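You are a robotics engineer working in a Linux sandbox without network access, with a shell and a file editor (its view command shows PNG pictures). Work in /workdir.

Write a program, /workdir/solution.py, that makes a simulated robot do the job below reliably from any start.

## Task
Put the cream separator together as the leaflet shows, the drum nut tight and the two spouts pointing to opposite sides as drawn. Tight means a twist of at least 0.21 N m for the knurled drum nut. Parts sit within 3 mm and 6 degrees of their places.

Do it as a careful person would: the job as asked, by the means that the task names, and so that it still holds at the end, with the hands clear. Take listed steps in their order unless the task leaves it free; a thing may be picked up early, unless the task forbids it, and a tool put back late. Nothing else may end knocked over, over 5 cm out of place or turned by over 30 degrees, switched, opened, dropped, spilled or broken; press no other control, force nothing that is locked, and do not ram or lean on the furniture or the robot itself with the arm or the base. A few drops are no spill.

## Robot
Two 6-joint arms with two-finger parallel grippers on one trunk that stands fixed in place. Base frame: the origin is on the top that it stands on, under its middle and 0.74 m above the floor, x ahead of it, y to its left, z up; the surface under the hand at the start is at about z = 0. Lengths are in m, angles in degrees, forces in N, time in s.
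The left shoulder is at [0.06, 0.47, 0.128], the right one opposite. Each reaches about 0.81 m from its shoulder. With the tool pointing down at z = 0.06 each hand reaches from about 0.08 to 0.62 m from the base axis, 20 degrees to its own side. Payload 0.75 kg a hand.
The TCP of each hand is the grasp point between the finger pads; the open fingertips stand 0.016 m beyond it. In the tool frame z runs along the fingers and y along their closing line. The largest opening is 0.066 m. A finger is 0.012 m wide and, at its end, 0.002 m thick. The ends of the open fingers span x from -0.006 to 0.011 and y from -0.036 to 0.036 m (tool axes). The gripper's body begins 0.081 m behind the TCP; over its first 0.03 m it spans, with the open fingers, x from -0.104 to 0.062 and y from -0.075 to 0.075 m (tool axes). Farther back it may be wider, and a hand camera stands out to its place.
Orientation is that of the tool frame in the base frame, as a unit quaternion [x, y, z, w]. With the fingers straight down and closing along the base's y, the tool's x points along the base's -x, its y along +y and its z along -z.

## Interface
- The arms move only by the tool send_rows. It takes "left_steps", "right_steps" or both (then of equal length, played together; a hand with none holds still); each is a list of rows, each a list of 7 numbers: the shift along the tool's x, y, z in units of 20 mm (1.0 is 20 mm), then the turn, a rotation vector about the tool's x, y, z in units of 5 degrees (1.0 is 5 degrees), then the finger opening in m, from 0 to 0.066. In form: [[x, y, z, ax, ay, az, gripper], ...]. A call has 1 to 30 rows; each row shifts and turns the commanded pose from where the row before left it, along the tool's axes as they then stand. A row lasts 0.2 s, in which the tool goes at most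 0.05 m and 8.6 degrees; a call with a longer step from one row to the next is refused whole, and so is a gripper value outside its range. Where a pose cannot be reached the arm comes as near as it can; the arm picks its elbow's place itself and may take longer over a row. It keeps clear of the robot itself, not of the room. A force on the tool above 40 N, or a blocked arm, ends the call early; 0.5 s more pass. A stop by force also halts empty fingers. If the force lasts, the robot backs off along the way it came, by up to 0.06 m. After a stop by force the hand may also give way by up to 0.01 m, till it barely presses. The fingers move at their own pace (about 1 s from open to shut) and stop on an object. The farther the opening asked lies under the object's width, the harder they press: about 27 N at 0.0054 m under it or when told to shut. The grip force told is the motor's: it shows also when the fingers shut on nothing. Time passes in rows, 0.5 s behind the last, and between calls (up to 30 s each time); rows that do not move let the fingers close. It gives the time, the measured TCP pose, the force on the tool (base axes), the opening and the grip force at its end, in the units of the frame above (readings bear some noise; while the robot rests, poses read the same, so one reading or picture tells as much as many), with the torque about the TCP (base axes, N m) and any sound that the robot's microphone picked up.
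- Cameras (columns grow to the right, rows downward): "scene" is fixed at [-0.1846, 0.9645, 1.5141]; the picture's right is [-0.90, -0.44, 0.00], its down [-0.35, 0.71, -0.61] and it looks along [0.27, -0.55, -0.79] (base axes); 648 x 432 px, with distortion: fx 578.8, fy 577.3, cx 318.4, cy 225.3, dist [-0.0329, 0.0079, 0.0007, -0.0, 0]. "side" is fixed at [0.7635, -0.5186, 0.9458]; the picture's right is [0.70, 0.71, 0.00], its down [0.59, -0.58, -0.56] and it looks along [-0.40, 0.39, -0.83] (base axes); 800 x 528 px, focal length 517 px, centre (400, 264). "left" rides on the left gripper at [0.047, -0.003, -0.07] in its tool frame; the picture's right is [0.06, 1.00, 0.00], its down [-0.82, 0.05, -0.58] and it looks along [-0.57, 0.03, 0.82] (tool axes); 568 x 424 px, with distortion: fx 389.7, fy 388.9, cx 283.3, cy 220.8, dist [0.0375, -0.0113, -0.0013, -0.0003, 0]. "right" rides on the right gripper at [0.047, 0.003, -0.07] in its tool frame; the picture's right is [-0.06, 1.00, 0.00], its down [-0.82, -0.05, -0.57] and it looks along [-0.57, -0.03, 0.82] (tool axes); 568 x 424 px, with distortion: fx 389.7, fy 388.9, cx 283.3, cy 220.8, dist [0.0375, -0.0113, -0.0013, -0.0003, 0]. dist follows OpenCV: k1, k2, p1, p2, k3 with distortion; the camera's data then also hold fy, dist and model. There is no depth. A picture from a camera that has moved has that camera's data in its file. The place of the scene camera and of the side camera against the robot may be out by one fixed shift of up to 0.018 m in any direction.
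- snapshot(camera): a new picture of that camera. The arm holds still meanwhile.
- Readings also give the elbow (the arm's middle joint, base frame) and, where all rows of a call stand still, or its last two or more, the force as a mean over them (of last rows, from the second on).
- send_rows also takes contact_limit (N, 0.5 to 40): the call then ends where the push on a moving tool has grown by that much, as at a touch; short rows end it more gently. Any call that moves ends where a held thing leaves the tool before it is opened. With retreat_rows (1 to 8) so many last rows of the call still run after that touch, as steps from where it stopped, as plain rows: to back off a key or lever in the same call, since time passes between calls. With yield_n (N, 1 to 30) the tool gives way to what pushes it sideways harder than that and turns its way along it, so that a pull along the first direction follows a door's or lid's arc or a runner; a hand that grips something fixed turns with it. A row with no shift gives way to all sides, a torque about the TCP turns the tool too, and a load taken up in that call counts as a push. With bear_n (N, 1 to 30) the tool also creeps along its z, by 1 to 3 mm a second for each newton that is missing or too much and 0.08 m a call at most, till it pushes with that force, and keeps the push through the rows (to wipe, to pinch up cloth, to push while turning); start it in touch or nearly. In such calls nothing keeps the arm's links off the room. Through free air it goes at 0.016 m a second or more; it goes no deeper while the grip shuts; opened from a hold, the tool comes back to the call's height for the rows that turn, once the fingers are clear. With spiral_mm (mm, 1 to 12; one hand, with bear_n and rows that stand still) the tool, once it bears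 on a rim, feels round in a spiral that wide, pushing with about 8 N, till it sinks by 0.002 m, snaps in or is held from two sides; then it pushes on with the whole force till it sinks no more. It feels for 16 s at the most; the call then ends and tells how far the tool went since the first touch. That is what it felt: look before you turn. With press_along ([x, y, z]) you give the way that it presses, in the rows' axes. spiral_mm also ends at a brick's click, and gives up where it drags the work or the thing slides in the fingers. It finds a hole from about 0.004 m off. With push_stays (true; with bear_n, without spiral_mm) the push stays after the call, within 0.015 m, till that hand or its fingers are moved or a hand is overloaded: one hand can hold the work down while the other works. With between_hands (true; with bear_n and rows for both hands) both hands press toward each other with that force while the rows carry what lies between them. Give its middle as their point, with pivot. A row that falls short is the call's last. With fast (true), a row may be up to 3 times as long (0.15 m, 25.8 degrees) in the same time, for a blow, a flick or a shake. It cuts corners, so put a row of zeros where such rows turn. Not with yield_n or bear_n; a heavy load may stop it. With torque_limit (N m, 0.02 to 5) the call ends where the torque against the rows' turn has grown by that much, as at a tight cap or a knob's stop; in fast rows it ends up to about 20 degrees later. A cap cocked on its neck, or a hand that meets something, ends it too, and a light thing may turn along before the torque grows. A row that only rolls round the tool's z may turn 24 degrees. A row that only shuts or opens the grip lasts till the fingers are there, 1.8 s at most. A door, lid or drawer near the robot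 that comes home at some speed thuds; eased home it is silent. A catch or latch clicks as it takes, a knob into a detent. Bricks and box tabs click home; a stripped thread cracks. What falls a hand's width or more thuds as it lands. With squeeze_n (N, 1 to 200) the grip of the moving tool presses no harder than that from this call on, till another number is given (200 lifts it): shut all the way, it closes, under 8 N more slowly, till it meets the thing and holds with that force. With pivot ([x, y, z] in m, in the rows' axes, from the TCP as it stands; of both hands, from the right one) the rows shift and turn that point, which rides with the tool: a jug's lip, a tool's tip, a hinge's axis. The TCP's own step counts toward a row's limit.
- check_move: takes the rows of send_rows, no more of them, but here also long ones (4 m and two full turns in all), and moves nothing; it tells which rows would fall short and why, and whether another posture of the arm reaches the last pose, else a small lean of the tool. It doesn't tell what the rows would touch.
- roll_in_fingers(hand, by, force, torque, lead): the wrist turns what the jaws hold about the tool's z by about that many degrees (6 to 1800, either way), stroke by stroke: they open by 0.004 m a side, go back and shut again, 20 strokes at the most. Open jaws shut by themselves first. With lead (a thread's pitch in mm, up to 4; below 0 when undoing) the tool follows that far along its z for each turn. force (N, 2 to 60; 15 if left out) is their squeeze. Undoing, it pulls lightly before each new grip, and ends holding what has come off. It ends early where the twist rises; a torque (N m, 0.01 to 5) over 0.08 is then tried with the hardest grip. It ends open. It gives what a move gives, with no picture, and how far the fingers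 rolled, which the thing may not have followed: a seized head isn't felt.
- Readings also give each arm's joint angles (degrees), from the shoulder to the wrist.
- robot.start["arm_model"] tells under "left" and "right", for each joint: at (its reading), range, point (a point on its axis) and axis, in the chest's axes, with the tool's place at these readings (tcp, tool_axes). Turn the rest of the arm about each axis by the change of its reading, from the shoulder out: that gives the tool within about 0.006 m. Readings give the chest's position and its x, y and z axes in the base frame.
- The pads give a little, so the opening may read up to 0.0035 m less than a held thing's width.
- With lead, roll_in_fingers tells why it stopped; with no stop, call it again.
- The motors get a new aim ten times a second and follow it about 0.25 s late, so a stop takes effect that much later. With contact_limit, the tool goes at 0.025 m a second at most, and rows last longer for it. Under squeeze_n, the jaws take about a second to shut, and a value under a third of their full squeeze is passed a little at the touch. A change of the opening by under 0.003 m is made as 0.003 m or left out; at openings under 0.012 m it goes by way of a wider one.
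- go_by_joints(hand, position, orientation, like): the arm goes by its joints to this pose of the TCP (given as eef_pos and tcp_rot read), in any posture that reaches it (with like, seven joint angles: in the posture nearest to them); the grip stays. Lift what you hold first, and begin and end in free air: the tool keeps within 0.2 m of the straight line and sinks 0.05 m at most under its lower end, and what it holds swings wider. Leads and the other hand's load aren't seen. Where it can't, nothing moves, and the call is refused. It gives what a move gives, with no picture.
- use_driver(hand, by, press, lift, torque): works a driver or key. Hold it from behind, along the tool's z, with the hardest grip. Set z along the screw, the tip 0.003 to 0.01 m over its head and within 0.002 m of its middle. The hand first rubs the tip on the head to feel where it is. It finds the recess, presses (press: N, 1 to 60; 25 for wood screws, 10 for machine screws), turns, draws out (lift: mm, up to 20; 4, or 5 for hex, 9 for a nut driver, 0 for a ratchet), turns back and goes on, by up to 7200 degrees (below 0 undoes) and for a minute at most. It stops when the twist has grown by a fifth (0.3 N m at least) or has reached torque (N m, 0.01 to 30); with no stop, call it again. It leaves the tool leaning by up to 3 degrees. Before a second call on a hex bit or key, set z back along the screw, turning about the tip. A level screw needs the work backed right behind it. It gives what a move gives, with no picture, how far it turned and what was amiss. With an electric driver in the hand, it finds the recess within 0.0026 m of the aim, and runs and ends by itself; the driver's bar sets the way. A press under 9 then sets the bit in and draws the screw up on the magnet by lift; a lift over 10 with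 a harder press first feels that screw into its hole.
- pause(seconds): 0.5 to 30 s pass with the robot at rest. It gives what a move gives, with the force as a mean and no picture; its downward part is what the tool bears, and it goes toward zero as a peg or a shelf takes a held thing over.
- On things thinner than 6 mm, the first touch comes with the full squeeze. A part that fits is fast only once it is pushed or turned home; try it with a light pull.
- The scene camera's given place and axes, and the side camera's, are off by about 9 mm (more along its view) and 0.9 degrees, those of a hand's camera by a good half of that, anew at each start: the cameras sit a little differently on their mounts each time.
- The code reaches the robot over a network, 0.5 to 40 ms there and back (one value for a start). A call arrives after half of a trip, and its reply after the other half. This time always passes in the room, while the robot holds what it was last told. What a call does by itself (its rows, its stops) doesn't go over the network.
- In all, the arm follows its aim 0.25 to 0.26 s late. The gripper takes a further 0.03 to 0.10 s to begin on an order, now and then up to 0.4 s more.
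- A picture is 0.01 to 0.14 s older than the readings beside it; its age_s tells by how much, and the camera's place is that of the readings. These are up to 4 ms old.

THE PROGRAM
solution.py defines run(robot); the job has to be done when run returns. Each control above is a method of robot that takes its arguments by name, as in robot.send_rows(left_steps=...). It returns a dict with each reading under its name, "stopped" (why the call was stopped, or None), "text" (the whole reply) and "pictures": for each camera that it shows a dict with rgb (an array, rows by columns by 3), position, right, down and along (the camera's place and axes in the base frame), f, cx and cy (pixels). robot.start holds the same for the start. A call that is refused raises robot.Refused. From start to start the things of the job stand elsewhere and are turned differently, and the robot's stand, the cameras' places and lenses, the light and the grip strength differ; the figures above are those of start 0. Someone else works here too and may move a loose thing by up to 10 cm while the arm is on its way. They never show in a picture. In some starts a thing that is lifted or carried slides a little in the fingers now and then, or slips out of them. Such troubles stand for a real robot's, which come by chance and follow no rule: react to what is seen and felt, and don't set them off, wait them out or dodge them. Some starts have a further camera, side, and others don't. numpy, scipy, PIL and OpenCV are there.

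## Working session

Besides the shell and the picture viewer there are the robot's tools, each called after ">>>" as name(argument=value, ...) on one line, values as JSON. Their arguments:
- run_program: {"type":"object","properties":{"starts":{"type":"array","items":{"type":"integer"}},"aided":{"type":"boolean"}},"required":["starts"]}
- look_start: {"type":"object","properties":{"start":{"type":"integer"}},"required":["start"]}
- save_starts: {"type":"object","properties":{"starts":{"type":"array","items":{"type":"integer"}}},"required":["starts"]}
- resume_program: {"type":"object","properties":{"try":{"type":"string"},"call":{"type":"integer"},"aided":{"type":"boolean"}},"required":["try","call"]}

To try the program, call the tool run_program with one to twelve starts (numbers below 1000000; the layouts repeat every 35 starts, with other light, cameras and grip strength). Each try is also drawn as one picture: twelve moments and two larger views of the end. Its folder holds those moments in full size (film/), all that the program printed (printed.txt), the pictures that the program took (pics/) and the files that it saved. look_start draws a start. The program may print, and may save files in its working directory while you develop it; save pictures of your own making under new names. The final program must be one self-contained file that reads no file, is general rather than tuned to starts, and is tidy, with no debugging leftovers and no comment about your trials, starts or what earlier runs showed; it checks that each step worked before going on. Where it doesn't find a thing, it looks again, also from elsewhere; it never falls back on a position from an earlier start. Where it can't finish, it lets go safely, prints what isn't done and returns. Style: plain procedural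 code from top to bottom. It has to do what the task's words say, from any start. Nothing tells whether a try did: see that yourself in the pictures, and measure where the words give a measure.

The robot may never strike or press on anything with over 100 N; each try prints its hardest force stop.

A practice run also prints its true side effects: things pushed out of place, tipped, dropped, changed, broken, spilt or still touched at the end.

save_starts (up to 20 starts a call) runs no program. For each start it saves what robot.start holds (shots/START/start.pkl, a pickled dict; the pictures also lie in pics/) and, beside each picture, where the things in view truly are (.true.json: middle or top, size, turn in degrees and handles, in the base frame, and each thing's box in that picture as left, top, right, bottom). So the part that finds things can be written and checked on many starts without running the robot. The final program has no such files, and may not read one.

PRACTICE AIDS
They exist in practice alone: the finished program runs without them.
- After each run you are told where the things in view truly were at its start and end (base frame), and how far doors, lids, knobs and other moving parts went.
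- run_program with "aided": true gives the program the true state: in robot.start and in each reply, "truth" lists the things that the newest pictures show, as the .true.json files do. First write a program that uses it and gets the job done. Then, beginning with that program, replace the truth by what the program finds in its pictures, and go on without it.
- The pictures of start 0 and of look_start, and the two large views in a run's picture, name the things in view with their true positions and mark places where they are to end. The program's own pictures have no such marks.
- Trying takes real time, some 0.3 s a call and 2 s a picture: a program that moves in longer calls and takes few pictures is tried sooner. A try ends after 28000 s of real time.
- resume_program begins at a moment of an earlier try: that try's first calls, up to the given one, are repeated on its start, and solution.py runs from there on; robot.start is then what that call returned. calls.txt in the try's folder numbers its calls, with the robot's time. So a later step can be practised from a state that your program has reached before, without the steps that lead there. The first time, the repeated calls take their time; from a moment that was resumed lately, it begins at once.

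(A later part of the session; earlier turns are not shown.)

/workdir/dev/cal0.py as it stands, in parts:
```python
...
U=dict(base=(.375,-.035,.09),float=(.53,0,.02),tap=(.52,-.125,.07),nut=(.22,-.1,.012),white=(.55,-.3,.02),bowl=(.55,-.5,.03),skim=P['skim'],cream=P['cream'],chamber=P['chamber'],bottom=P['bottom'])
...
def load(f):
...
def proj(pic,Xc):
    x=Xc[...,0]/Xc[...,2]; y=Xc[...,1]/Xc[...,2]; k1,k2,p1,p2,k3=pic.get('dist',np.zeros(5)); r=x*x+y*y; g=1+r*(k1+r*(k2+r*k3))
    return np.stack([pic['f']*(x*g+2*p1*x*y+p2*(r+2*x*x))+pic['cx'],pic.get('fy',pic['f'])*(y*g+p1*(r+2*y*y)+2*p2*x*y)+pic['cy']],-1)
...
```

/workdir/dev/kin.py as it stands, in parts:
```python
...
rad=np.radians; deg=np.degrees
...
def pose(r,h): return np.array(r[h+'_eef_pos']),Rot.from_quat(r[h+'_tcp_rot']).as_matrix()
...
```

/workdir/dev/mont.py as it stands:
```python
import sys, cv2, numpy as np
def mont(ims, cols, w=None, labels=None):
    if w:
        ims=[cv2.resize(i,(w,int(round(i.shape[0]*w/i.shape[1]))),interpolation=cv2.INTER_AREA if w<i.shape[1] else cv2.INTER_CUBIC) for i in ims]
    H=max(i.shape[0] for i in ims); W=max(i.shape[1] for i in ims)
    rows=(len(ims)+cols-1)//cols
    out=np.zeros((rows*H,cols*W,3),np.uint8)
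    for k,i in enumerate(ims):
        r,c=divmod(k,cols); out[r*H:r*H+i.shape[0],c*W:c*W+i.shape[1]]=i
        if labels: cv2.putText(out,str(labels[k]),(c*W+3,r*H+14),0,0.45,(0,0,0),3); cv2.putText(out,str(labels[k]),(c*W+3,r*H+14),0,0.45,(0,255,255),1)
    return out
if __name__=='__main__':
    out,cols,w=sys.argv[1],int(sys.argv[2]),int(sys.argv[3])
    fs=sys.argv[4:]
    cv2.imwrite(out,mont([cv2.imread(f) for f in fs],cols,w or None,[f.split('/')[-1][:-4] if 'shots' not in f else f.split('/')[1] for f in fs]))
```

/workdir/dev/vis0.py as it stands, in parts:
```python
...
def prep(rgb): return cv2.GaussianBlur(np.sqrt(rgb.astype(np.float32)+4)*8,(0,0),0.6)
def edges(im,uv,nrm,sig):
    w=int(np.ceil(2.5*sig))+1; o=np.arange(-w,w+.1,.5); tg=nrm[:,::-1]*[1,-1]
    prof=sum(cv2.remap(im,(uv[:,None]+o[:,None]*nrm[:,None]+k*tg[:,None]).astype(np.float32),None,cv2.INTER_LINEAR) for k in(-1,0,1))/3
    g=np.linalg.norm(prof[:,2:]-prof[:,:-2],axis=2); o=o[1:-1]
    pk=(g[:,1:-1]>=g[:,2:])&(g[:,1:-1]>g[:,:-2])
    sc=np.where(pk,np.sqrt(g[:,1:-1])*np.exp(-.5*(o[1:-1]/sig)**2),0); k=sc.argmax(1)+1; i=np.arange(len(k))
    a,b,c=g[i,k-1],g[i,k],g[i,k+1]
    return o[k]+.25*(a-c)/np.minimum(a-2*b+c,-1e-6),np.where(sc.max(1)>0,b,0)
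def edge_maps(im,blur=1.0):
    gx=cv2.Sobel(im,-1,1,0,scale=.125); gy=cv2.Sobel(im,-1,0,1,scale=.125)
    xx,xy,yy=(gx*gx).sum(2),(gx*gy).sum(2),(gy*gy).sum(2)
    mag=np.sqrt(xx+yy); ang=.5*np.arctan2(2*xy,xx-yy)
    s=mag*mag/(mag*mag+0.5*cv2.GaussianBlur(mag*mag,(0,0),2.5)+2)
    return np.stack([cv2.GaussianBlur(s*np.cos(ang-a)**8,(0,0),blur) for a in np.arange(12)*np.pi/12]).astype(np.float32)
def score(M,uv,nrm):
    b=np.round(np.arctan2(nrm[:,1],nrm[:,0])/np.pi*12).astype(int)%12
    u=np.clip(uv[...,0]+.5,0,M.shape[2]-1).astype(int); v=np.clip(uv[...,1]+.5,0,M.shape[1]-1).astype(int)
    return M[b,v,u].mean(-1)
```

View /workdir/dev/v/a.png

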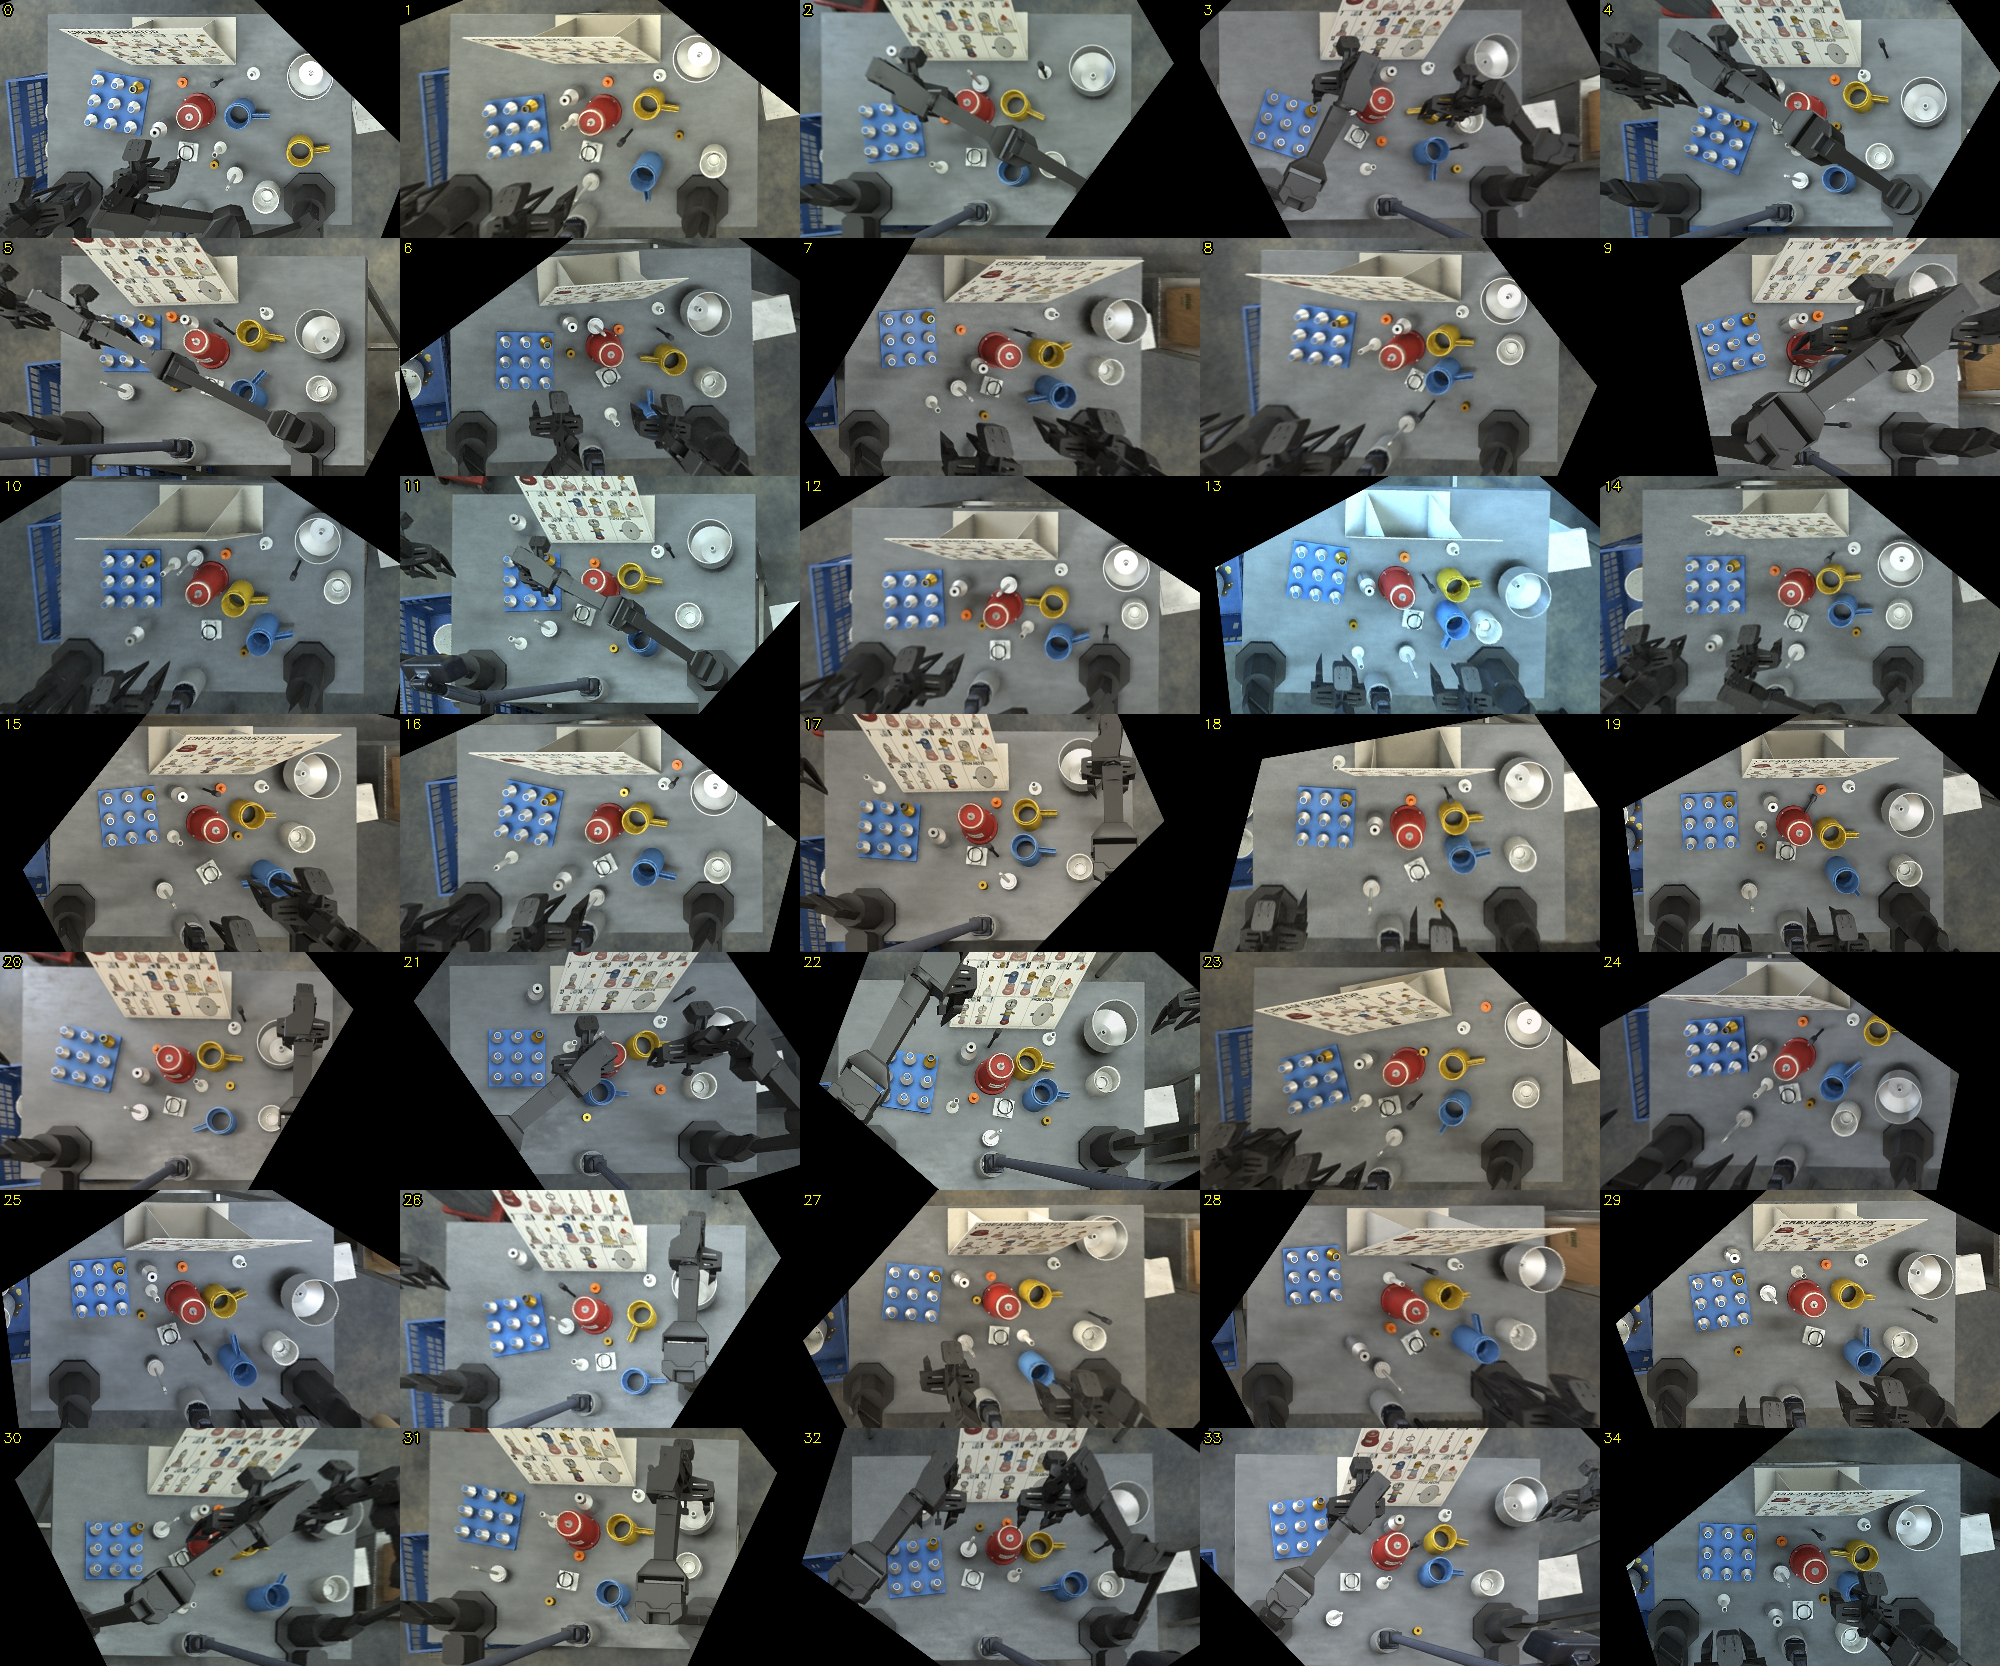

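```bash
cd /workdir; ls runs/005_start0/pics runs/004_start0/pics runs/002_start1/pics | head -60; ls pics
```

```text
runs/002_start1/pics:
000_left.json
000_left.png
000_right.json
000_right.png
000_scene.json
000_scene.png
000_side.json
000_side.png

runs/004_start0/pics:
000_left.json
000_left.png
000_right.json
000_right.png
000_scene.json
000_scene.png
000_side.json
000_side.png
003_right.json
003_right.png

runs/005_start0/pics:
000_left.json
000_left.png
000_right.json
000_right.png
000_scene.json
000_scene.png
000_side.json
000_side.png
002_right.json
002_right.png
004_right.json
004_right.png
006_right.json
006_right.png
008_right.json
008_right.png
011_right.json
011_right.png
014_left.json
014_left.png
017_left.json
017_left.png
019_left.json
019_left.png
021_left.json
021_left.png
022_side.json
022_side.png
```

```bash
cd /workdir; python3 -c "
import cv2,sys
sys.path.insert(0,'dev')
from mont import mont
import glob
fs=sorted(glob.glob('runs/005_start0/pics/0[0-2][1-9]_*[tt].png'))
print(fs)
cv2.imwrite('dev/v/b.png',mont([cv2.imread(f)[::-1,::-1] for f in fs],3,None,[f[-13:] for f in fs]))
"
```

```text
['runs/005_start0/pics/002_right.png', 'runs/005_start0/pics/004_right.png', 'runs/005_start0/pics/006_right.png', 'runs/005_start0/pics/008_right.png', 'runs/005_start0/pics/011_right.png', 'runs/005_start0/pics/014_left.png', 'runs/005_start0/pics/017_left.png', 'runs/005_start0/pics/019_left.png', 'runs/005_start0/pics/021_left.png']
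```

View /workdir/dev/v/b.png

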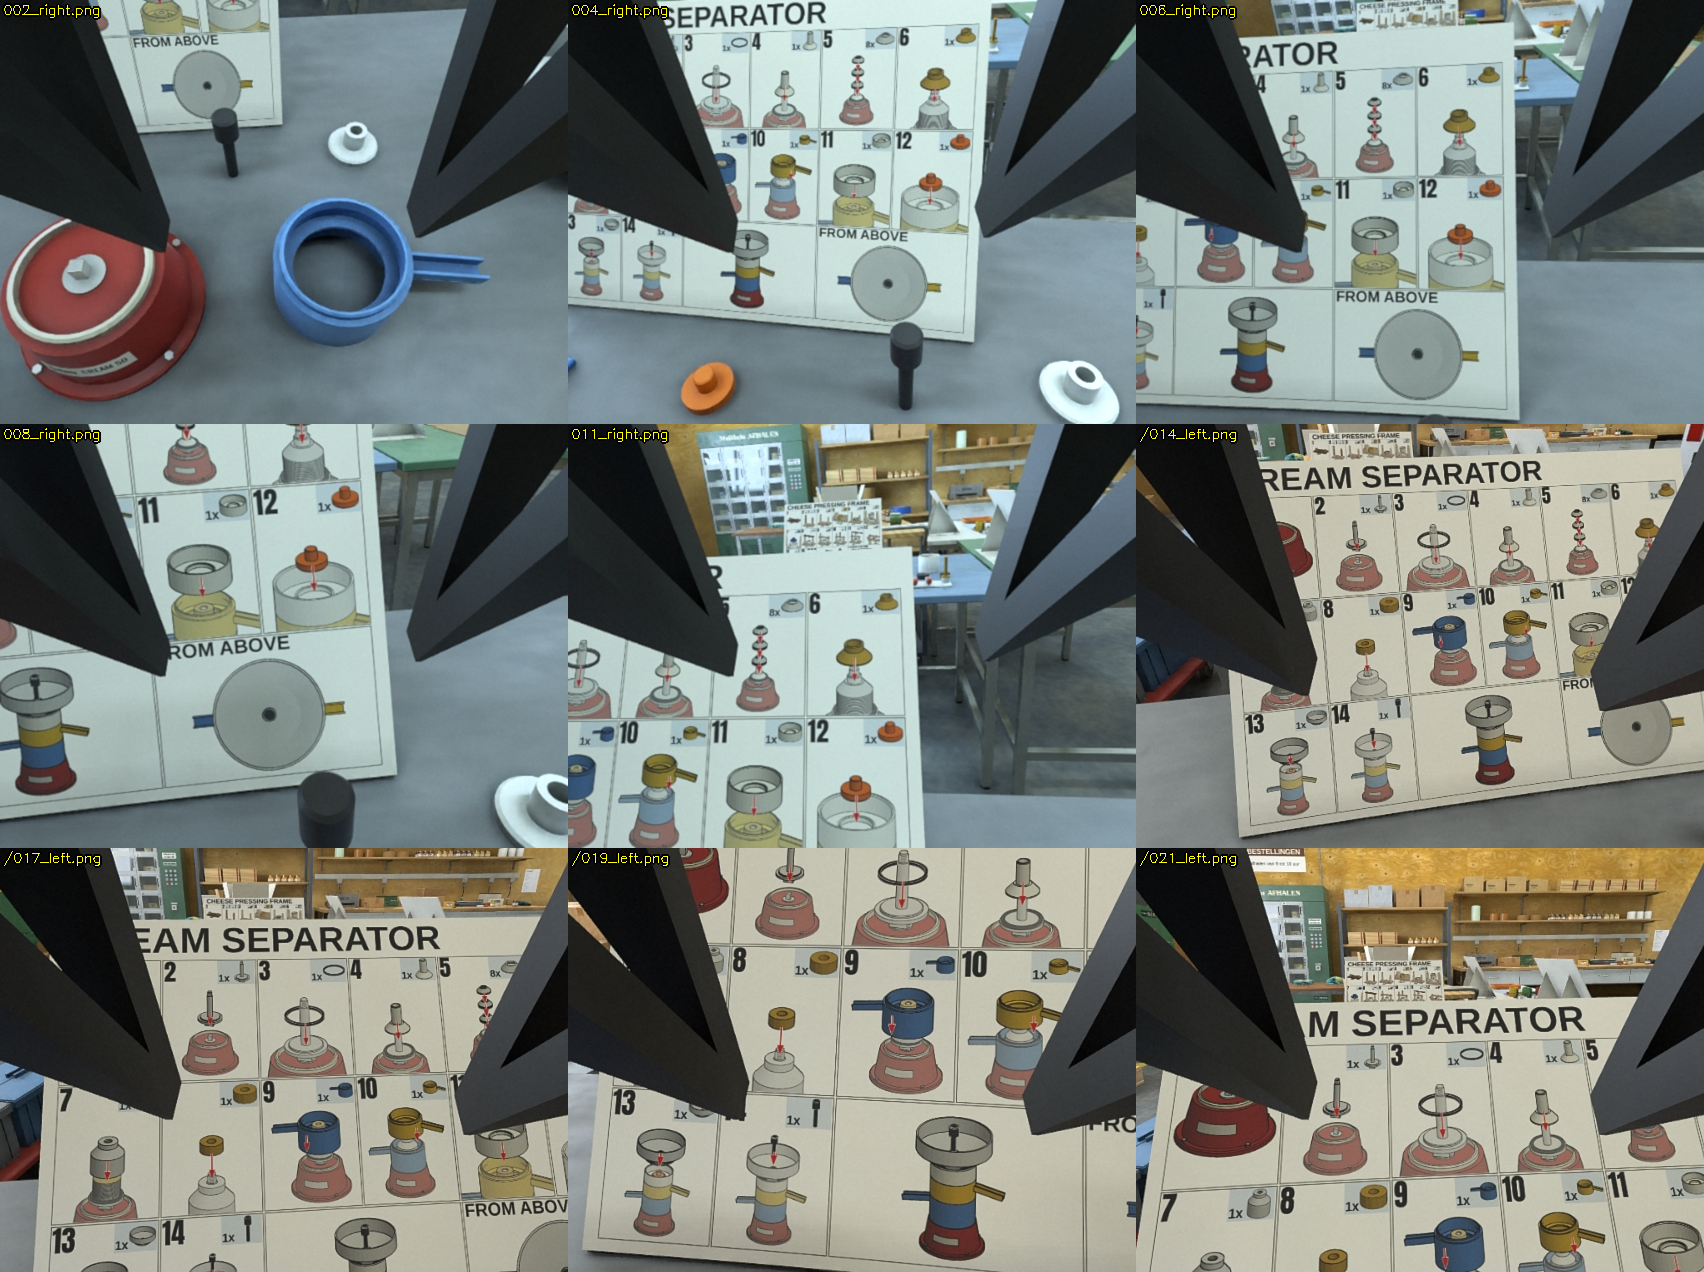

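```bash
cd /workdir; python3 -c "
import sys
sys.path.insert(0,'dev')
from cal0 import *
from mont import mont
S=load('runs/006_start35/log.pkl')
g=lambda im:(255*(im[:,:,::-1]/255.)**0.5).astype(np.uint8)
ims=[g(S[i]['pic']['rgb']) for i in (38,40,42)]
for i in range(38,43): print(S[i]['r']['left_gripper_width'])
im=cv2.imread('shots/13/pics/000_side.png') if False else None
import glob
print(glob.glob('shots/13/*')+glob.glob('shots/13/*/*'))
a=pickle.load(open('shots/13/start.pkl','rb'))['pictures']
b=pickle.load(open('shots/21/start.pkl','rb'))['pictures']
c=pickle.load(open('shots/32/start.pkl','rb'))['pictures']
for p in (a,b,c):
  k='side' if 'side' in p else 'scene'
  ims.append(cv2.resize(g(p[k]['rgb']),(568,380)))
cv2.imwrite('dev/v/b.png',mont(ims,3))
"; cat dev/dyn1.py dev/dyn2.py dev/exp2.py dev/kerr.py
```

```text
0.066
0.0499
0.0299
0.0151
0.0
['shots/13/start.pkl', 'shots/13/pics', 'shots/13/pics/000_scene.png', 'shots/13/pics/000_left.json', 'shots/13/pics/000_left.png', 'shots/13/pics/000_side.true.json', 'shots/13/pics/000_scene.json', 'shots/13/pics/000_scene.true.json', 'shots/13/pics/000_right.true.json', 'shots/13/pics/000_right.png', 'shots/13/pics/000_left.true.json', 'shots/13/pics/000_side.json', 'shots/13/pics/000_right.json', 'shots/13/pics/000_side.png']
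import sys; sys.path.insert(0,'dev')
from cal0 import *
from plot import *; from mont import mont
def qbest(r,h):
    q=joints(r,h); p,R=pose(r,h); p0,R0=fk(h,q); J=jac(h,q)
    W=np.r_[[1/1e-4]*3,[1/rad(.06)]*3]; e=np.r_[p-p0,Rot.from_matrix(R@R0.T).as_rotvec()]
    return q+np.linalg.lstsq(np.vstack([J*W[:,None],np.eye(6)/rad(.05)]),np.r_[e*W,np.zeros(6)],rcond=None)[0]
D=[]
for f in range(3):
  L=pickle.load(open(f'runs/007_start{f}/log.pkl','rb'))
  for h in('left','right'):
    for a,b in zip(L[3:],L[4:]):
        q0,q1=qbest(a['r'],h),qbest(b['r'],h)
        D.append(dict(f=f,h=h,kind=b['kind'],n=b.get('n',0),still=b.get('still',0),push=deg(b['qc'][h]-q0),dq=deg(q1-q0),e=deg(b['qc'][h]-q1),dc=deg(b['qc'][h]-a['qc'][h]),G=grav(h,q1),q=q1))
if __name__=='__main__':
  ims=[]
  sel=lambda fn:[d for d in D if fn(d)]
  for j in range(6):
    ims.append(scatter([([d['dq'][j] for d in T],[d['e'][j] for d in T]) for T in[sel(lambda d:d['f']==f and d['kind']=='move' and d['n']<9) for f in range(3)]],f'j{j+1} e vs dq (start)',xl=(-3,3)))
  for j in (1,2,4):
    ims.append(scatter([([d['G'][1] if j==1 else d['G'][2] if j==2 else d['G'][4] for d in T],[d['e'][j] for d in T]) for T in[sel(lambda d:d['kind']=='move' and s*d['dq'][j]>.3 and (d['still']>0)==st) for st in(False,True) for s in(1,-1)]],f'j{j+1} e vs G'))
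  for j in (1,2,4):
    T=sel(lambda d:d['kind']=='pause'); ims.append(scatter([([d['push'][j] for d in T],[d['dq'][j] for d in T])],f'j{j+1} pause dq vs push'))
  cv2.imwrite('dev/v/a.png',mont(ims,3))
import sys; sys.path.insert(0,'dev')
from dyn1 import *
from scipy.ndimage import uniform_filter1d
def band(d,x):
    G=d['G']; c=x[:6]*G; b=x[6:12]+x[12:18]*abs(G); return c-b,c+b
def resid(x):
    out=[]
    for d in D:
        lo,hi=band(d,x); out.append(d['e']-np.clip(d['push'],lo,hi))
    return np.array(out)
o=least_squares(lambda x:np.r_[resid(x).ravel(),x*.3],np.r_[np.zeros(6),np.full(6,.2),np.zeros(6)]); x=o.x; print(x.reshape(3,6)); E=resid(x); print(E.std(0))
ims=[]
for f,h in((0,'left'),(2,'right')):
  I=[i for i,d in enumerate(D) if d['f']==f and d['h']==h]
  C=np.array([jac(h,D[i]['q'])@rad(E[i]) for i in I]); C[:,:3]*=1000; C[:,3:]=deg(C[:,3:])
  for i,k in enumerate(I): A=rz(-D[k]['q'][0]); C[i]=np.r_[A@C[i,:3],A@C[i,3:]]
  print('cart',C.std(0),'hp',(C-uniform_filter1d(C,15,0)).std(0))
  print(np.corrcoef((E[I]-uniform_filter1d(E[I],15,0)).T))
  for j in range(6): ims.append(scatter([(np.arange(len(I)),C[:,j])],f'{h} cart{j}',w=560,h=220))
cv2.imwrite('dev/v/a.png',mont(ims,3))
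def run(robot):
    r=robot.start
    rng=np.random.default_rng(int(abs(r['left_eef_pos'][0]*1e4)+r['pictures']['left']['rgb'].sum()))
    log=[dict(kind='start',r={k:v for k,v in r.items() if k not in('pictures','text')})]; H=('left','right'); qc={}; cmd={}
    def rec(kind,r,**k): log.append(dict(kind=kind,r={k:v for k,v in r.items() if k not in('pictures',)},qc=dict(qc),**k))
    def jump(h,p,R):
        r=robot.go_by_joints(hand=h,position=[float(v) for v in p],orientation=[float(v) for v in Rot.from_matrix(R).as_quat()])
        cmd[h]=(np.array(p),R); qc[h]=ik(h,np.array(p),R); rec('jump',r,h=h); print('jump',h,r['t'],r['stopped'],deg(joints(r,h)-qc[h]).round(2))
    def jmove(tg,n,still,**kw):
        st={}
        for h in H:
            st[h+'_steps']=[]; q0=qc[h]
            for i in range(1,n+1):
                p,R=fk(h,q0+(tg[h]-q0)*i/n); p0,R0=cmd[h]
                st[h+'_steps'].append([float(v) for v in np.r_[R0.T@(p-p0)/.02,deg(Rot.from_matrix(R0.T@R).as_rotvec())/5,.066]]); cmd[h]=(p,R)
            st[h+'_steps']+=[[0,0,0,0,0,0,.066]]*still; qc[h]=tg[h]
        r=robot.send_rows(**st,**kw); rec('move',r,n=n,still=still); return r
    for h,s in zip(H,(1,-1)): jump(h,[0.33,0.25*s,0.25],ori(-40*s,10))
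    for rep in range(6):
        c={}
        for h,s in zip(H,(1,-1)):
            while True:
                rr=rng.uniform(.25,.6); a=rng.uniform(10,40); z=rng.uniform(.2,.35); t=rng.uniform(0,40)
                q=ik(h,SH[h]*[1,1,0]+[rr*np.cos(rad(a)),-s*rr*np.sin(rad(a)),z],ori(-s*a+rng.uniform(-30,30),t))
                if q is not None and q[2]>rad(45) and q[4]<rad(112) and fk(h,q)[0][0]<0.5 and abs(fk(h,q)[0][1])>0.17: break
            c[h]=q
        jmove(c,14,0)
        for k in range(28):
            tg={}; amp=rng.choice([.5,1,2,3])
            for h in H:
                d=rad(rng.uniform(-1,1,6)*amp*[.5,1.3,1,1,1,1]); d=np.where(abs(qc[h]+d-c[h])>rad(4),-d,d); tg[h]=qc[h]+d
            jmove(tg,int(rng.choice([1,2,3,5])) if amp<2 else int(rng.choice([2,3,5])),int(rng.choice([0,0,2])))
            if k%7==3: rec('pause',robot.pause(seconds=1.0))
    pickle.dump(log,open('log.pkl','wb'))
import sys; sys.path.insert(0,'dev')
from cal0 import *
S,OBJ,PROF=pickle.load(open('dev/geo.pkl','rb'))
def model(s,x):
    h=s['h']; q=s['q']; p0,R0=fk(h,q); qq=q+rad(x[:6])+rad(x[12:18])*grav(h,q)+rad(x[24:30])*q
    p1,R1=fk(h,qq)
    c=R0.T@(s['c']-p0)+x[6:9]/1000; Rc=R0.T@s['Rc']@Rot.from_rotvec(rad(x[9:12])).as_matrix()
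    B=Rot.from_rotvec(rad(np.r_[x[18:20],0])).as_matrix()
    return SH[h]+B@(p1+R1@c-SH[h])+x[20:23]/1000,B@R1@Rc
for h in('right','left'):
    T=[s for s in S if s['h']==h]
    for s in T: s['L']=np.linalg.cholesky(np.linalg.inv(s['cov']+np.diag([.1]*3+[.002]*3))).T
    def err(s,x):
        c,Q=model(s,x); return np.r_[(s['C']-c)*1000,deg(Rot.from_matrix(s['Q']@Q.T).as_rotvec())]
    for name,on in dict(off=range(12),grav=range(18),base=list(range(12))+[18,19,20,21,22],both=range(23),gain=list(range(12))+list(range(24,30))).items():
        sg=np.full(30,1e-4); sg[list(on)]=np.array([3]*6+[5]*3+[.5]*3+[3]*6+[1,1,5,5,5,1]+[2]*6)[list(on)]
        o=least_squares(lambda x:np.r_[np.concatenate([s['L']@err(s,x) for s in T]),x/sg],np.zeros(30))
        print(h,name,round(o.cost*2),len(T)*6,o.x[list(on)])
        if name=='grav':
            for s in T:
                c,Q=model(s,o.x); e=err(s,o.x); print('  ',np.round(deg(s['q'])),e,'tool',np.r_[s['R'].T@e[:3],s['R'].T@e[3:]], np.sqrt(np.diag(s['cov']))[3].round(2))
```

View /workdir/dev/v/b.png

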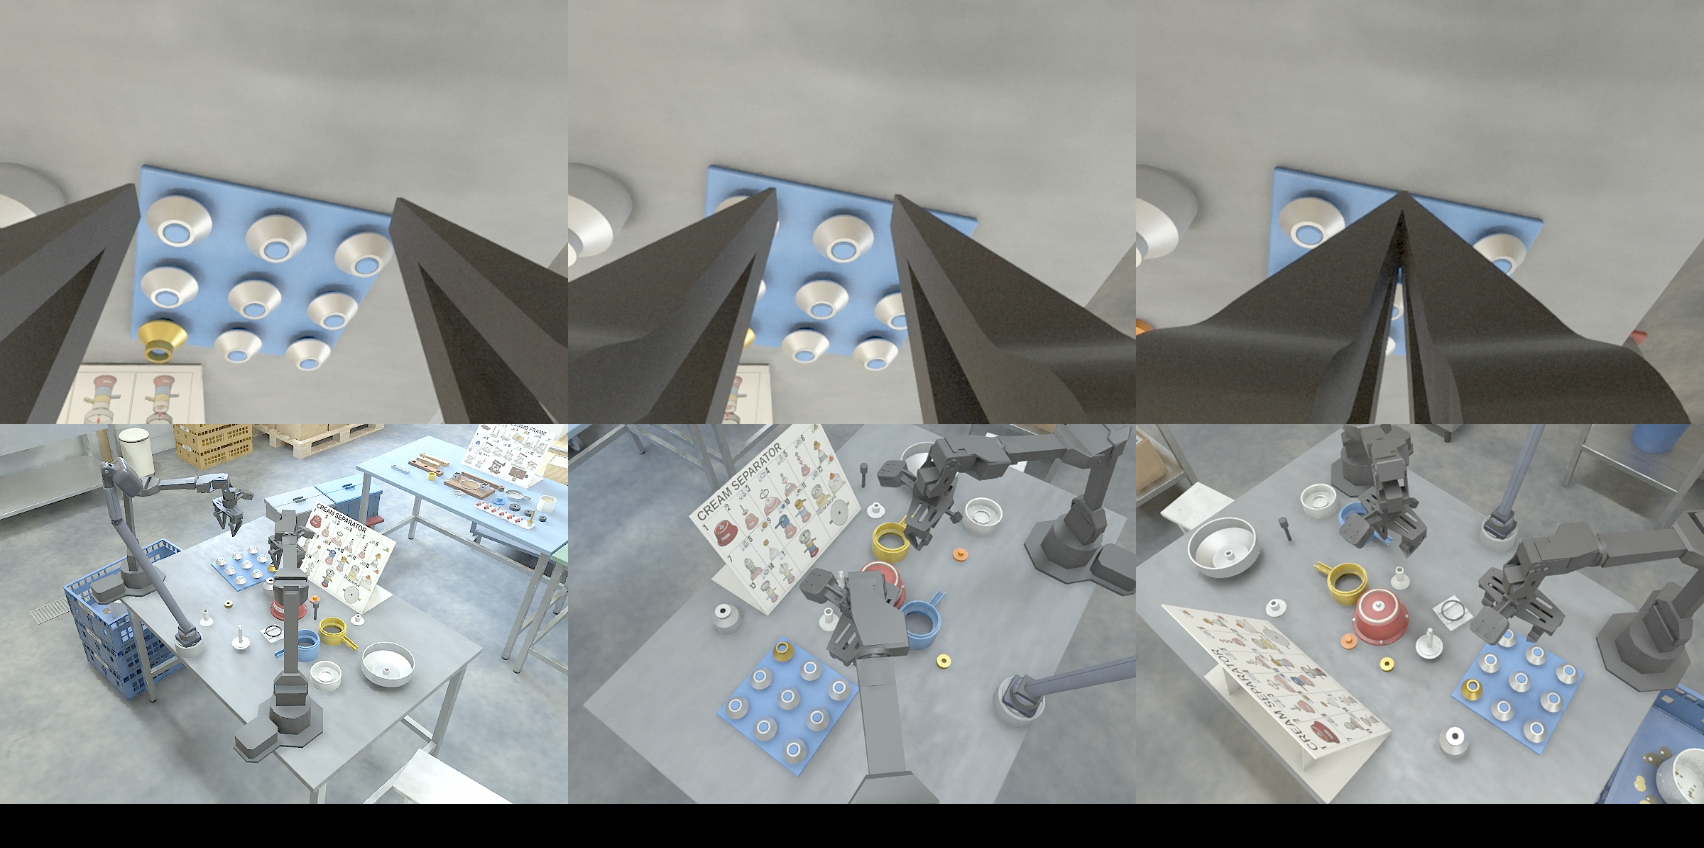

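```bash
cd /workdir; python3 -c "
import sys
sys.path.insert(0,'dev')
from cal0 import *
from mont import mont
S=load('runs/006_start35/log.pkl')
g=lambda im:(255*np.clip(im[:,:,::-1]/140.,0,1)**0.7).astype(np.uint8)
ims=[]
for i,u in zip(range(38,43),(125,150,195,230,266)):
  c=cv2.resize(g(S[i]['pic']['rgb'])[175:245,u-35:u+35],None,fx=5,fy=5,interpolation=cv2.INTER_CUBIC); ims.append(c)
for i,u in zip(range(38,43),(405,370,335,305,266)):
  c=cv2.resize(g(S[i]['pic']['rgb'])[175:245,u-35:u+35],None,fx=5,fy=5,interpolation=cv2.INTER_CUBIC); ims.append(c)
cv2.imwrite('dev/v/b.png',mont(ims,5))
s=S[38]; print({k:v for k,v in s['pic'].items() if k!='rgb'}); print(s['R'].T@(s['c']-s['p']), s['R'].T@s['Rc'])
for k in range(0,35,6):
  r=pickle.load(open(f'shots/{k}/start.pkl','rb'))
  for h in('left','right'):
    p,R=pose(r,h); c=r['pictures'][h]; Rc=np.array([c['right'],c['down'],c['along']]).T
    print(k,h,(R.T@(c['position']-p)*1000),deg(Rot.from_matrix(R.T@Rc).as_rotvec()),c['f'],c['cx'],c['cy'],c['rgb'].shape,r[h+'_gripper_width'])
"
```

```text
{'position': array([0.15, 0.29, 0.27]), 'right': array([-0.05,  1.  ,  0.  ]), 'down': array([0.81, 0.04, 0.58]), 'along': array([ 0.58,  0.03, -0.81]), 'f': 389.7, 'cx': 283.3, 'cy': 220.8, 'fy': 388.9, 'dist': array([ 0.04, -0.01, -0.  , -0.  ,  0.  ]), 'model': 'radial', 'age_s': 0.044}
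[ 0.05 -0.   -0.07] [[ 0.06 -0.82 -0.58]
 [ 1.    0.05  0.03]
 [-0.   -0.58  0.82]]
0 left [ 47.82  -2.83 -70.74] [-28.06 -26.33  83.54] 389.7 283.3 220.8 (424, 568, 3) 0.066
0 right [ 47.52   2.95 -70.46] [-26.79 -28.4   90.14] 389.7 283.3 220.8 (424, 568, 3) 0.066
6 left [ 47.13  -3.33 -70.75] [-28.04 -26.4   83.73] 389.7 283.3 220.8 (424, 568, 3) 0.066
6 right [ 46.97   2.76 -70.17] [-26.88 -28.5   90.22] 389.7 283.3 220.8 (424, 568, 3) 0.066
12 left [ 46.98  -3.61 -70.63] [-28.   -26.42  83.56] 389.7 283.3 220.8 (424, 568, 3) 0.0661
12 right [ 47.42   2.11 -70.35] [-26.83 -28.52  90.14] 389.7 283.3 220.8 (424, 568, 3) 0.0661
18 left [ 47.1   -3.42 -70.76] [-28.   -26.35  83.63] 389.7 283.3 220.8 (424, 568, 3) 0.0661
18 right [ 47.06   2.59 -70.25] [-26.88 -28.57  90.25] 389.7 283.3 220.8 (424, 568, 3) 0.0661
24 left [ 47.5   -3.12 -70.24] [-28.01 -26.39  83.59] 389.7 283.3 220.8 (424, 568, 3) 0.0659
24 right [ 47.72   2.75 -70.45] [-26.75 -28.54  90.18] 389.7 283.3 220.8 (424, 568, 3) 0.0659
30 left [ 47.96  -2.53 -70.34] [-28.16 -26.64  83.55] 389.7 283.3 220.8 (424, 568, 3) 0.066
30 right [ 47.56   3.09 -70.16] [-26.87 -28.68  90.17] 389.7 283.3 220.8 (424, 568, 3) 0.066
```

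View /workdir/dev/v/b.png

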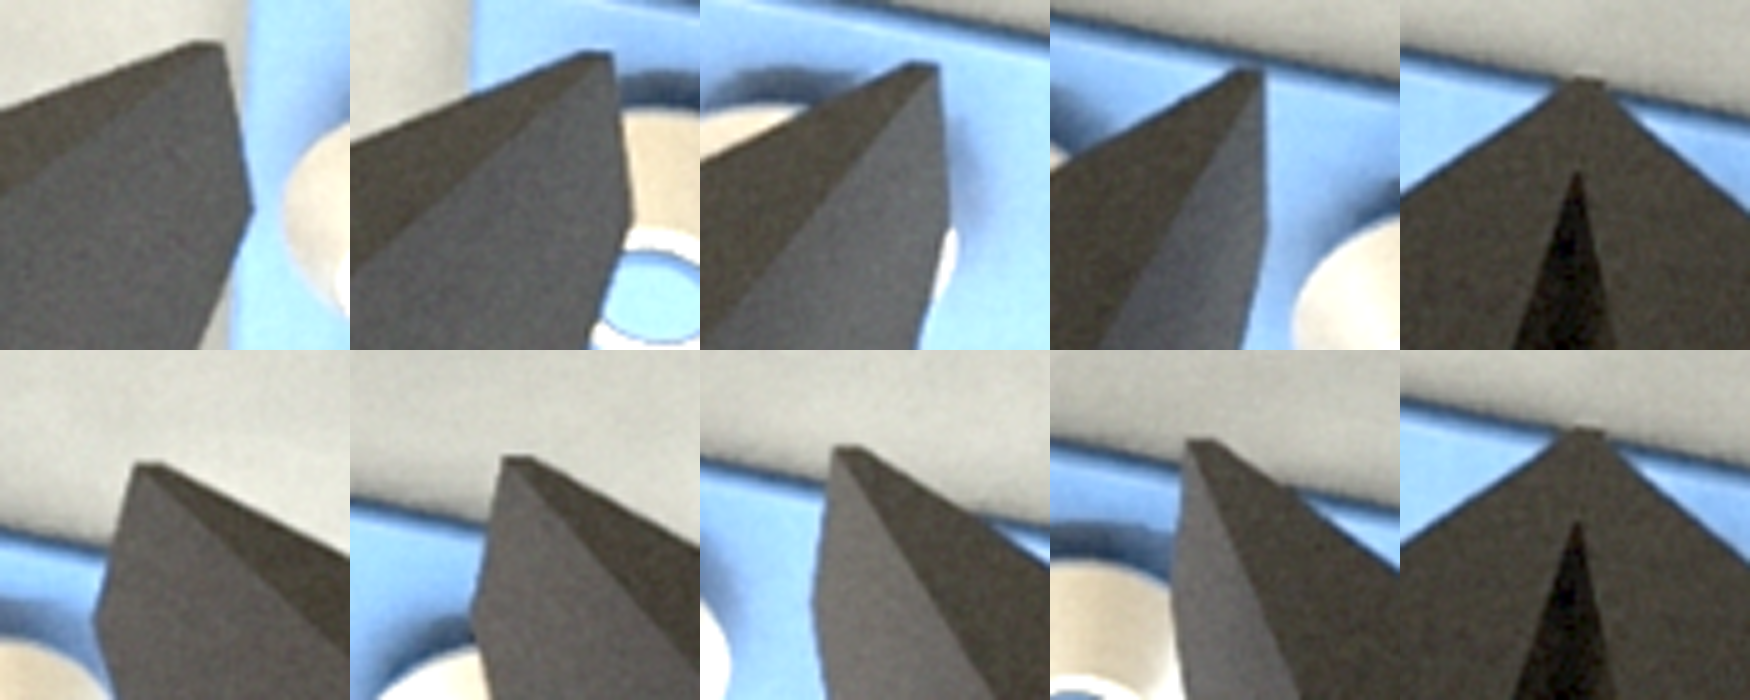

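```bash
cd /workdir; cat > dev/fing.py <<'EOF'
import sys; sys.path.insert(0,'dev')
from cal0 import *
from vis0 import *
from mont import mont
NOM={'left':(np.array([47.4,-3.1,-70.5]),Rot.from_rotvec(rad([-28.04,-26.41,83.6])).as_matrix()),'right':(np.array([47.4,2.7,-70.3]),Rot.from_rotvec(rad([-26.85,-28.53,90.18])).as_matrix())}
# model mm: A(x,y,z) B(x,y,z) Cy D(x,y) E(x,y)
m0=np.array([7,-.6,16,-3,-.6,16,.7,-12,1.5,14,14.])
def verts(m,g,s):
    V=np.array([[m[9],m[10],-15],[m[0],m[6],m[2]],m[0:3],m[3:6],[m[7],m[8],-30]]); V[:,1]=s*(V[:,1]+g/2); return V
def pts(m,g):
    P=[];T=[]
    for s in(1,-1):
        V=verts(m,g,s)
        for k,n in((0,30),(1,1),(2,8),(3,30)):
            if g<10 and k>0: continue
            t=((np.arange(n)+.5)/n*.9+.05)[:,None]; P.append(V[k]+(V[k+1]-V[k])*t); T.append(np.tile(V[k+1]-V[k],(n,1)))
    return np.vstack(P),np.vstack(T)
def uvof(v,P,x):
    c,R=NOM[v['h']]; R=Rot.from_rotvec(rad(x[3:])).as_matrix()@R
    return proj(v['pic'],(P-c-x[:3])@R)
V=[]
for k in(35,0,70,105):
    for s in load(f'runs/006_start{k}/log.pkl')[38:43]: V.append(dict(h='left',pic=s['pic'],g=s['r']['left_gripper_width']*1000,id=(k%1000+1000,'left')))
for k in range(1,35):
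    r=pickle.load(open(f'shots/{k}/start.pkl','rb'))
    for h in('left','right'): V.append(dict(h=h,pic=r['pictures'][h],g=66,id=(k,h)))
for v in V: v['im']=prep(v['pic']['rgb'])
X={v['id']:np.zeros(6) for v in V}
# manual start on the first set
v=V[0]; ob=[(0,-1,2,90+222/5,175+44/5),(0,-1,3,90+253/5,175+207/5),(0,1,2,370+136/5,175+114/5),(0,1,3,370+95/5,175+272/5),(2,-1,2,160+238/5,175+64/5),(2,-1,3,160+250/5,175+225/5),(2,1,2,300+135/5,175+99/5),(2,1,3,300+112/5,175+255/5)]
ln=[(0,-1,0,0,232),(0,-1,3,57,424),(0,1,0,567,291),(0,1,3,443,424),(2,-1,0,0,290),(2,-1,3,142,424),(2,1,0,567,338),(2,1,3,358,424)]
def res(z):
    m,x=z[:11],z[11:]; r=[uvof(V[i],verts(m,V[i]['g'],s)[k],x)-(u-.4,w-.4) for i,s,k,u,w in ob]; q=[]
    for i,s,k,u,w in ln:
        W=verts(m,V[i]['g'],s); W=W[[k,k+1]] if k==3 else W[[1,0]]; U=uvof(V[i],W[0]+(W[1]-W[0])*np.linspace(0,1.3,200)[:,None],x); j=min(np.linalg.norm(U-(u,w),axis=1).argmin(),198); d=U[j+1]-U[j]; q.append((d[0]*(w-U[j,1])-d[1]*(u-U[j,0]))/np.hypot(*d))
    return np.r_[np.ravel(r),q,(m-m0)/[.3,2,.1,3,2,1,2,10,10,10,10],x/[9,9,9,.3,.3,.5]]
o=least_squares(res,np.r_[m0,np.zeros(6)]); m=o.x[:11]; print(o.x,o.fun[:24])
def meas(v,m,x,sig):
    P,T=pts(m,v['g']); uv=uvof(v,P,x); t=uvof(v,P+T*1e-3,x)-uv; t/=np.linalg.norm(t,axis=1,keepdims=True); n=t[:,::-1]*[1,-1]
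    ok=(uv[:,0]>6)&(uv[:,0]<561)&(uv[:,1]<417); off,st=edges(v['im'],uv,n,sig); return P,uv,n,off,st*ok,ok
for v in V:
    if v['g']>60:
        P,T=pts(m,v['g']); x=np.zeros(6); M=edge_maps(v['im'],1.5)
        for rng,st in((16,1.),(1.5,.25)):
            _,uv,n,_,_,ok=meas(v,m,x,1); g=np.arange(-rng,rng+.01,st); D=np.stack(np.meshgrid(g,g,g),-1).reshape(-1,3)
            c,R=NOM[v['h']]; Pk=P[ok][::2]; U=proj(v['pic'],(Pk-c-x[:3]-D[:,None])@R); nk=n[ok][::2]
            sc=score(M,U,nk); x[:3]+=D[sc.argmax()]
        X[v['id']]=x
ids=list(X)
for sig in(3,2,2,1.5,1,1,1):
    N=11+6*len(ids); H=np.zeros((N,N)); g=np.zeros(N); rs=[]
    for v in V:
        x=X[v['id']]; P,uv,n,off,st,ok=meas(v,m,x,sig); w=np.clip((st-2)/8,0,1)/(1+(off/sig/.7)**2)**2
        J=np.stack([((uvof(v,pts(m+e[:11]*1e-3,v['g'])[0],x+e[11:]*1e-3)-uv)*n).sum(1)*1e3 for e in np.eye(17)],1); ix=np.r_[:11,11+6*ids.index(v['id'])+np.arange(6)]
        H[np.ix_(ix,ix)]+=J.T@(J*w[:,None]); g[ix]+=J.T@(w*off); rs.append(np.median(abs(off[ok]))); v['q']=(abs(off[ok])<.7).mean()
    pw=1/np.r_[[9]*11,[5,5,5,.5,.5,.5]*len(ids)]**2; d=np.linalg.solve(H+np.diag(pw),g+pw*np.r_[m0-m,-np.ravel([X[i] for i in ids])]); m=m+d[:11]
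    for k,i in enumerate(ids): X[i]=X[i]+d[11+6*k:17+6*k]
    print(sig,np.median(rs),m)
A=np.array([X[i] for i in ids]); print(A.mean(0),A.std(0),abs(A).max(0)); print(np.sort([v['q'] for v in V])); print(A[:4])
for h in('left','right'): print(np.mean([X[i] for i in ids if i[1]==h],0))
EOF
python3 dev/fing.py
```

```text
[  7.01   0.1   16.    -2.84   0.05  15.94  -0.81 -29.72   9.05   8.73  22.09  10.14   3.23   1.49  -0.35  -0.    -0.36] [-0.18 -0.06 -0.42  0.15  0.02  0.34 -0.48 -0.2   0.26  0.11 -0.29  0.13  0.02 -0.36 -0.33 -0.15  3.18 -1.14  2.42 -0.93 -4.51  3.04 -3.79  2.91]
3 1.0556887667626143 [  9.31   0.34  17.15  -0.87  -0.09  16.    -0.86 -25.51   8.53  14.04  18.24]
2 0.26273690164089203 [  9.03   0.34  16.92  -0.79  -0.22  15.54  -0.07 -23.27   7.44  14.52  16.85]
2 0.12437454797327518 [  8.93   0.2   16.53  -0.76  -0.27  15.43   0.68 -20.88   6.19  14.8   15.92]
1.5 0.0932345949113369 [  8.83   0.03  16.14  -0.96  -0.15  15.81   1.44 -18.14   4.75  15.    15.2 ]
1 0.08570975437760353 [  8.79   0.04  16.16  -1.    -0.12  15.87   1.54 -17.9    4.63  15.02  15.13]
1 0.08153621666133404 [  8.78   0.05  16.2   -1.01  -0.11  15.88   1.56 -17.86   4.61  15.02  15.1 ]
1 0.07623201422393322 [  8.77   0.06  16.21  -1.01  -0.11  15.88   1.57 -17.85   4.6   15.03  15.09]
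[ 0.   -0.48 -0.01 -0.02 -0.   -0.  ] [4.62 3.13 4.76 0.35 0.29 0.34] [11.62 11.38 13.21  0.87  0.7   1.11]
[0.03 0.07 0.08 0.25 0.64 0.95 0.96 0.96 0.97 0.97 0.97 0.98 0.98 0.98 0.98 0.98 0.98 0.98 0.98 0.98 0.98 0.98 0.98 0.99 0.99 0.99 0.99 0.99 0.99 0.99 0.99 0.99 0.99 0.99 0.99 0.99 0.99 0.99 0.99
 0.99 0.99 0.99 0.99 0.99 0.99 0.99 0.99 0.99 0.99 0.99 0.99 1.   1.   1.   1.   1.   1.   1.   1.   1.   1.   1.   1.   1.   1.   1.   1.   1.   1.   1.   1.   1.   1.   1.   1.   1.   1.   1.
 1.   1.   1.   1.   1.   1.   1.   1.   1.   1.  ]
[[10.86  3.32  0.9  -0.36  0.7  -0.21]
 [-1.21  7.54  3.46 -0.4  -0.01  0.21]
 [-2.99 -3.83  2.63  0.02 -0.04 -0.13]
 [ 1.1   1.33 -8.38 -0.58  0.23 -0.37]]
[-0.45 -0.86  0.34 -0.22 -0.05 -0.14]
[ 0.51 -0.05 -0.4   0.2   0.05  0.15]
```

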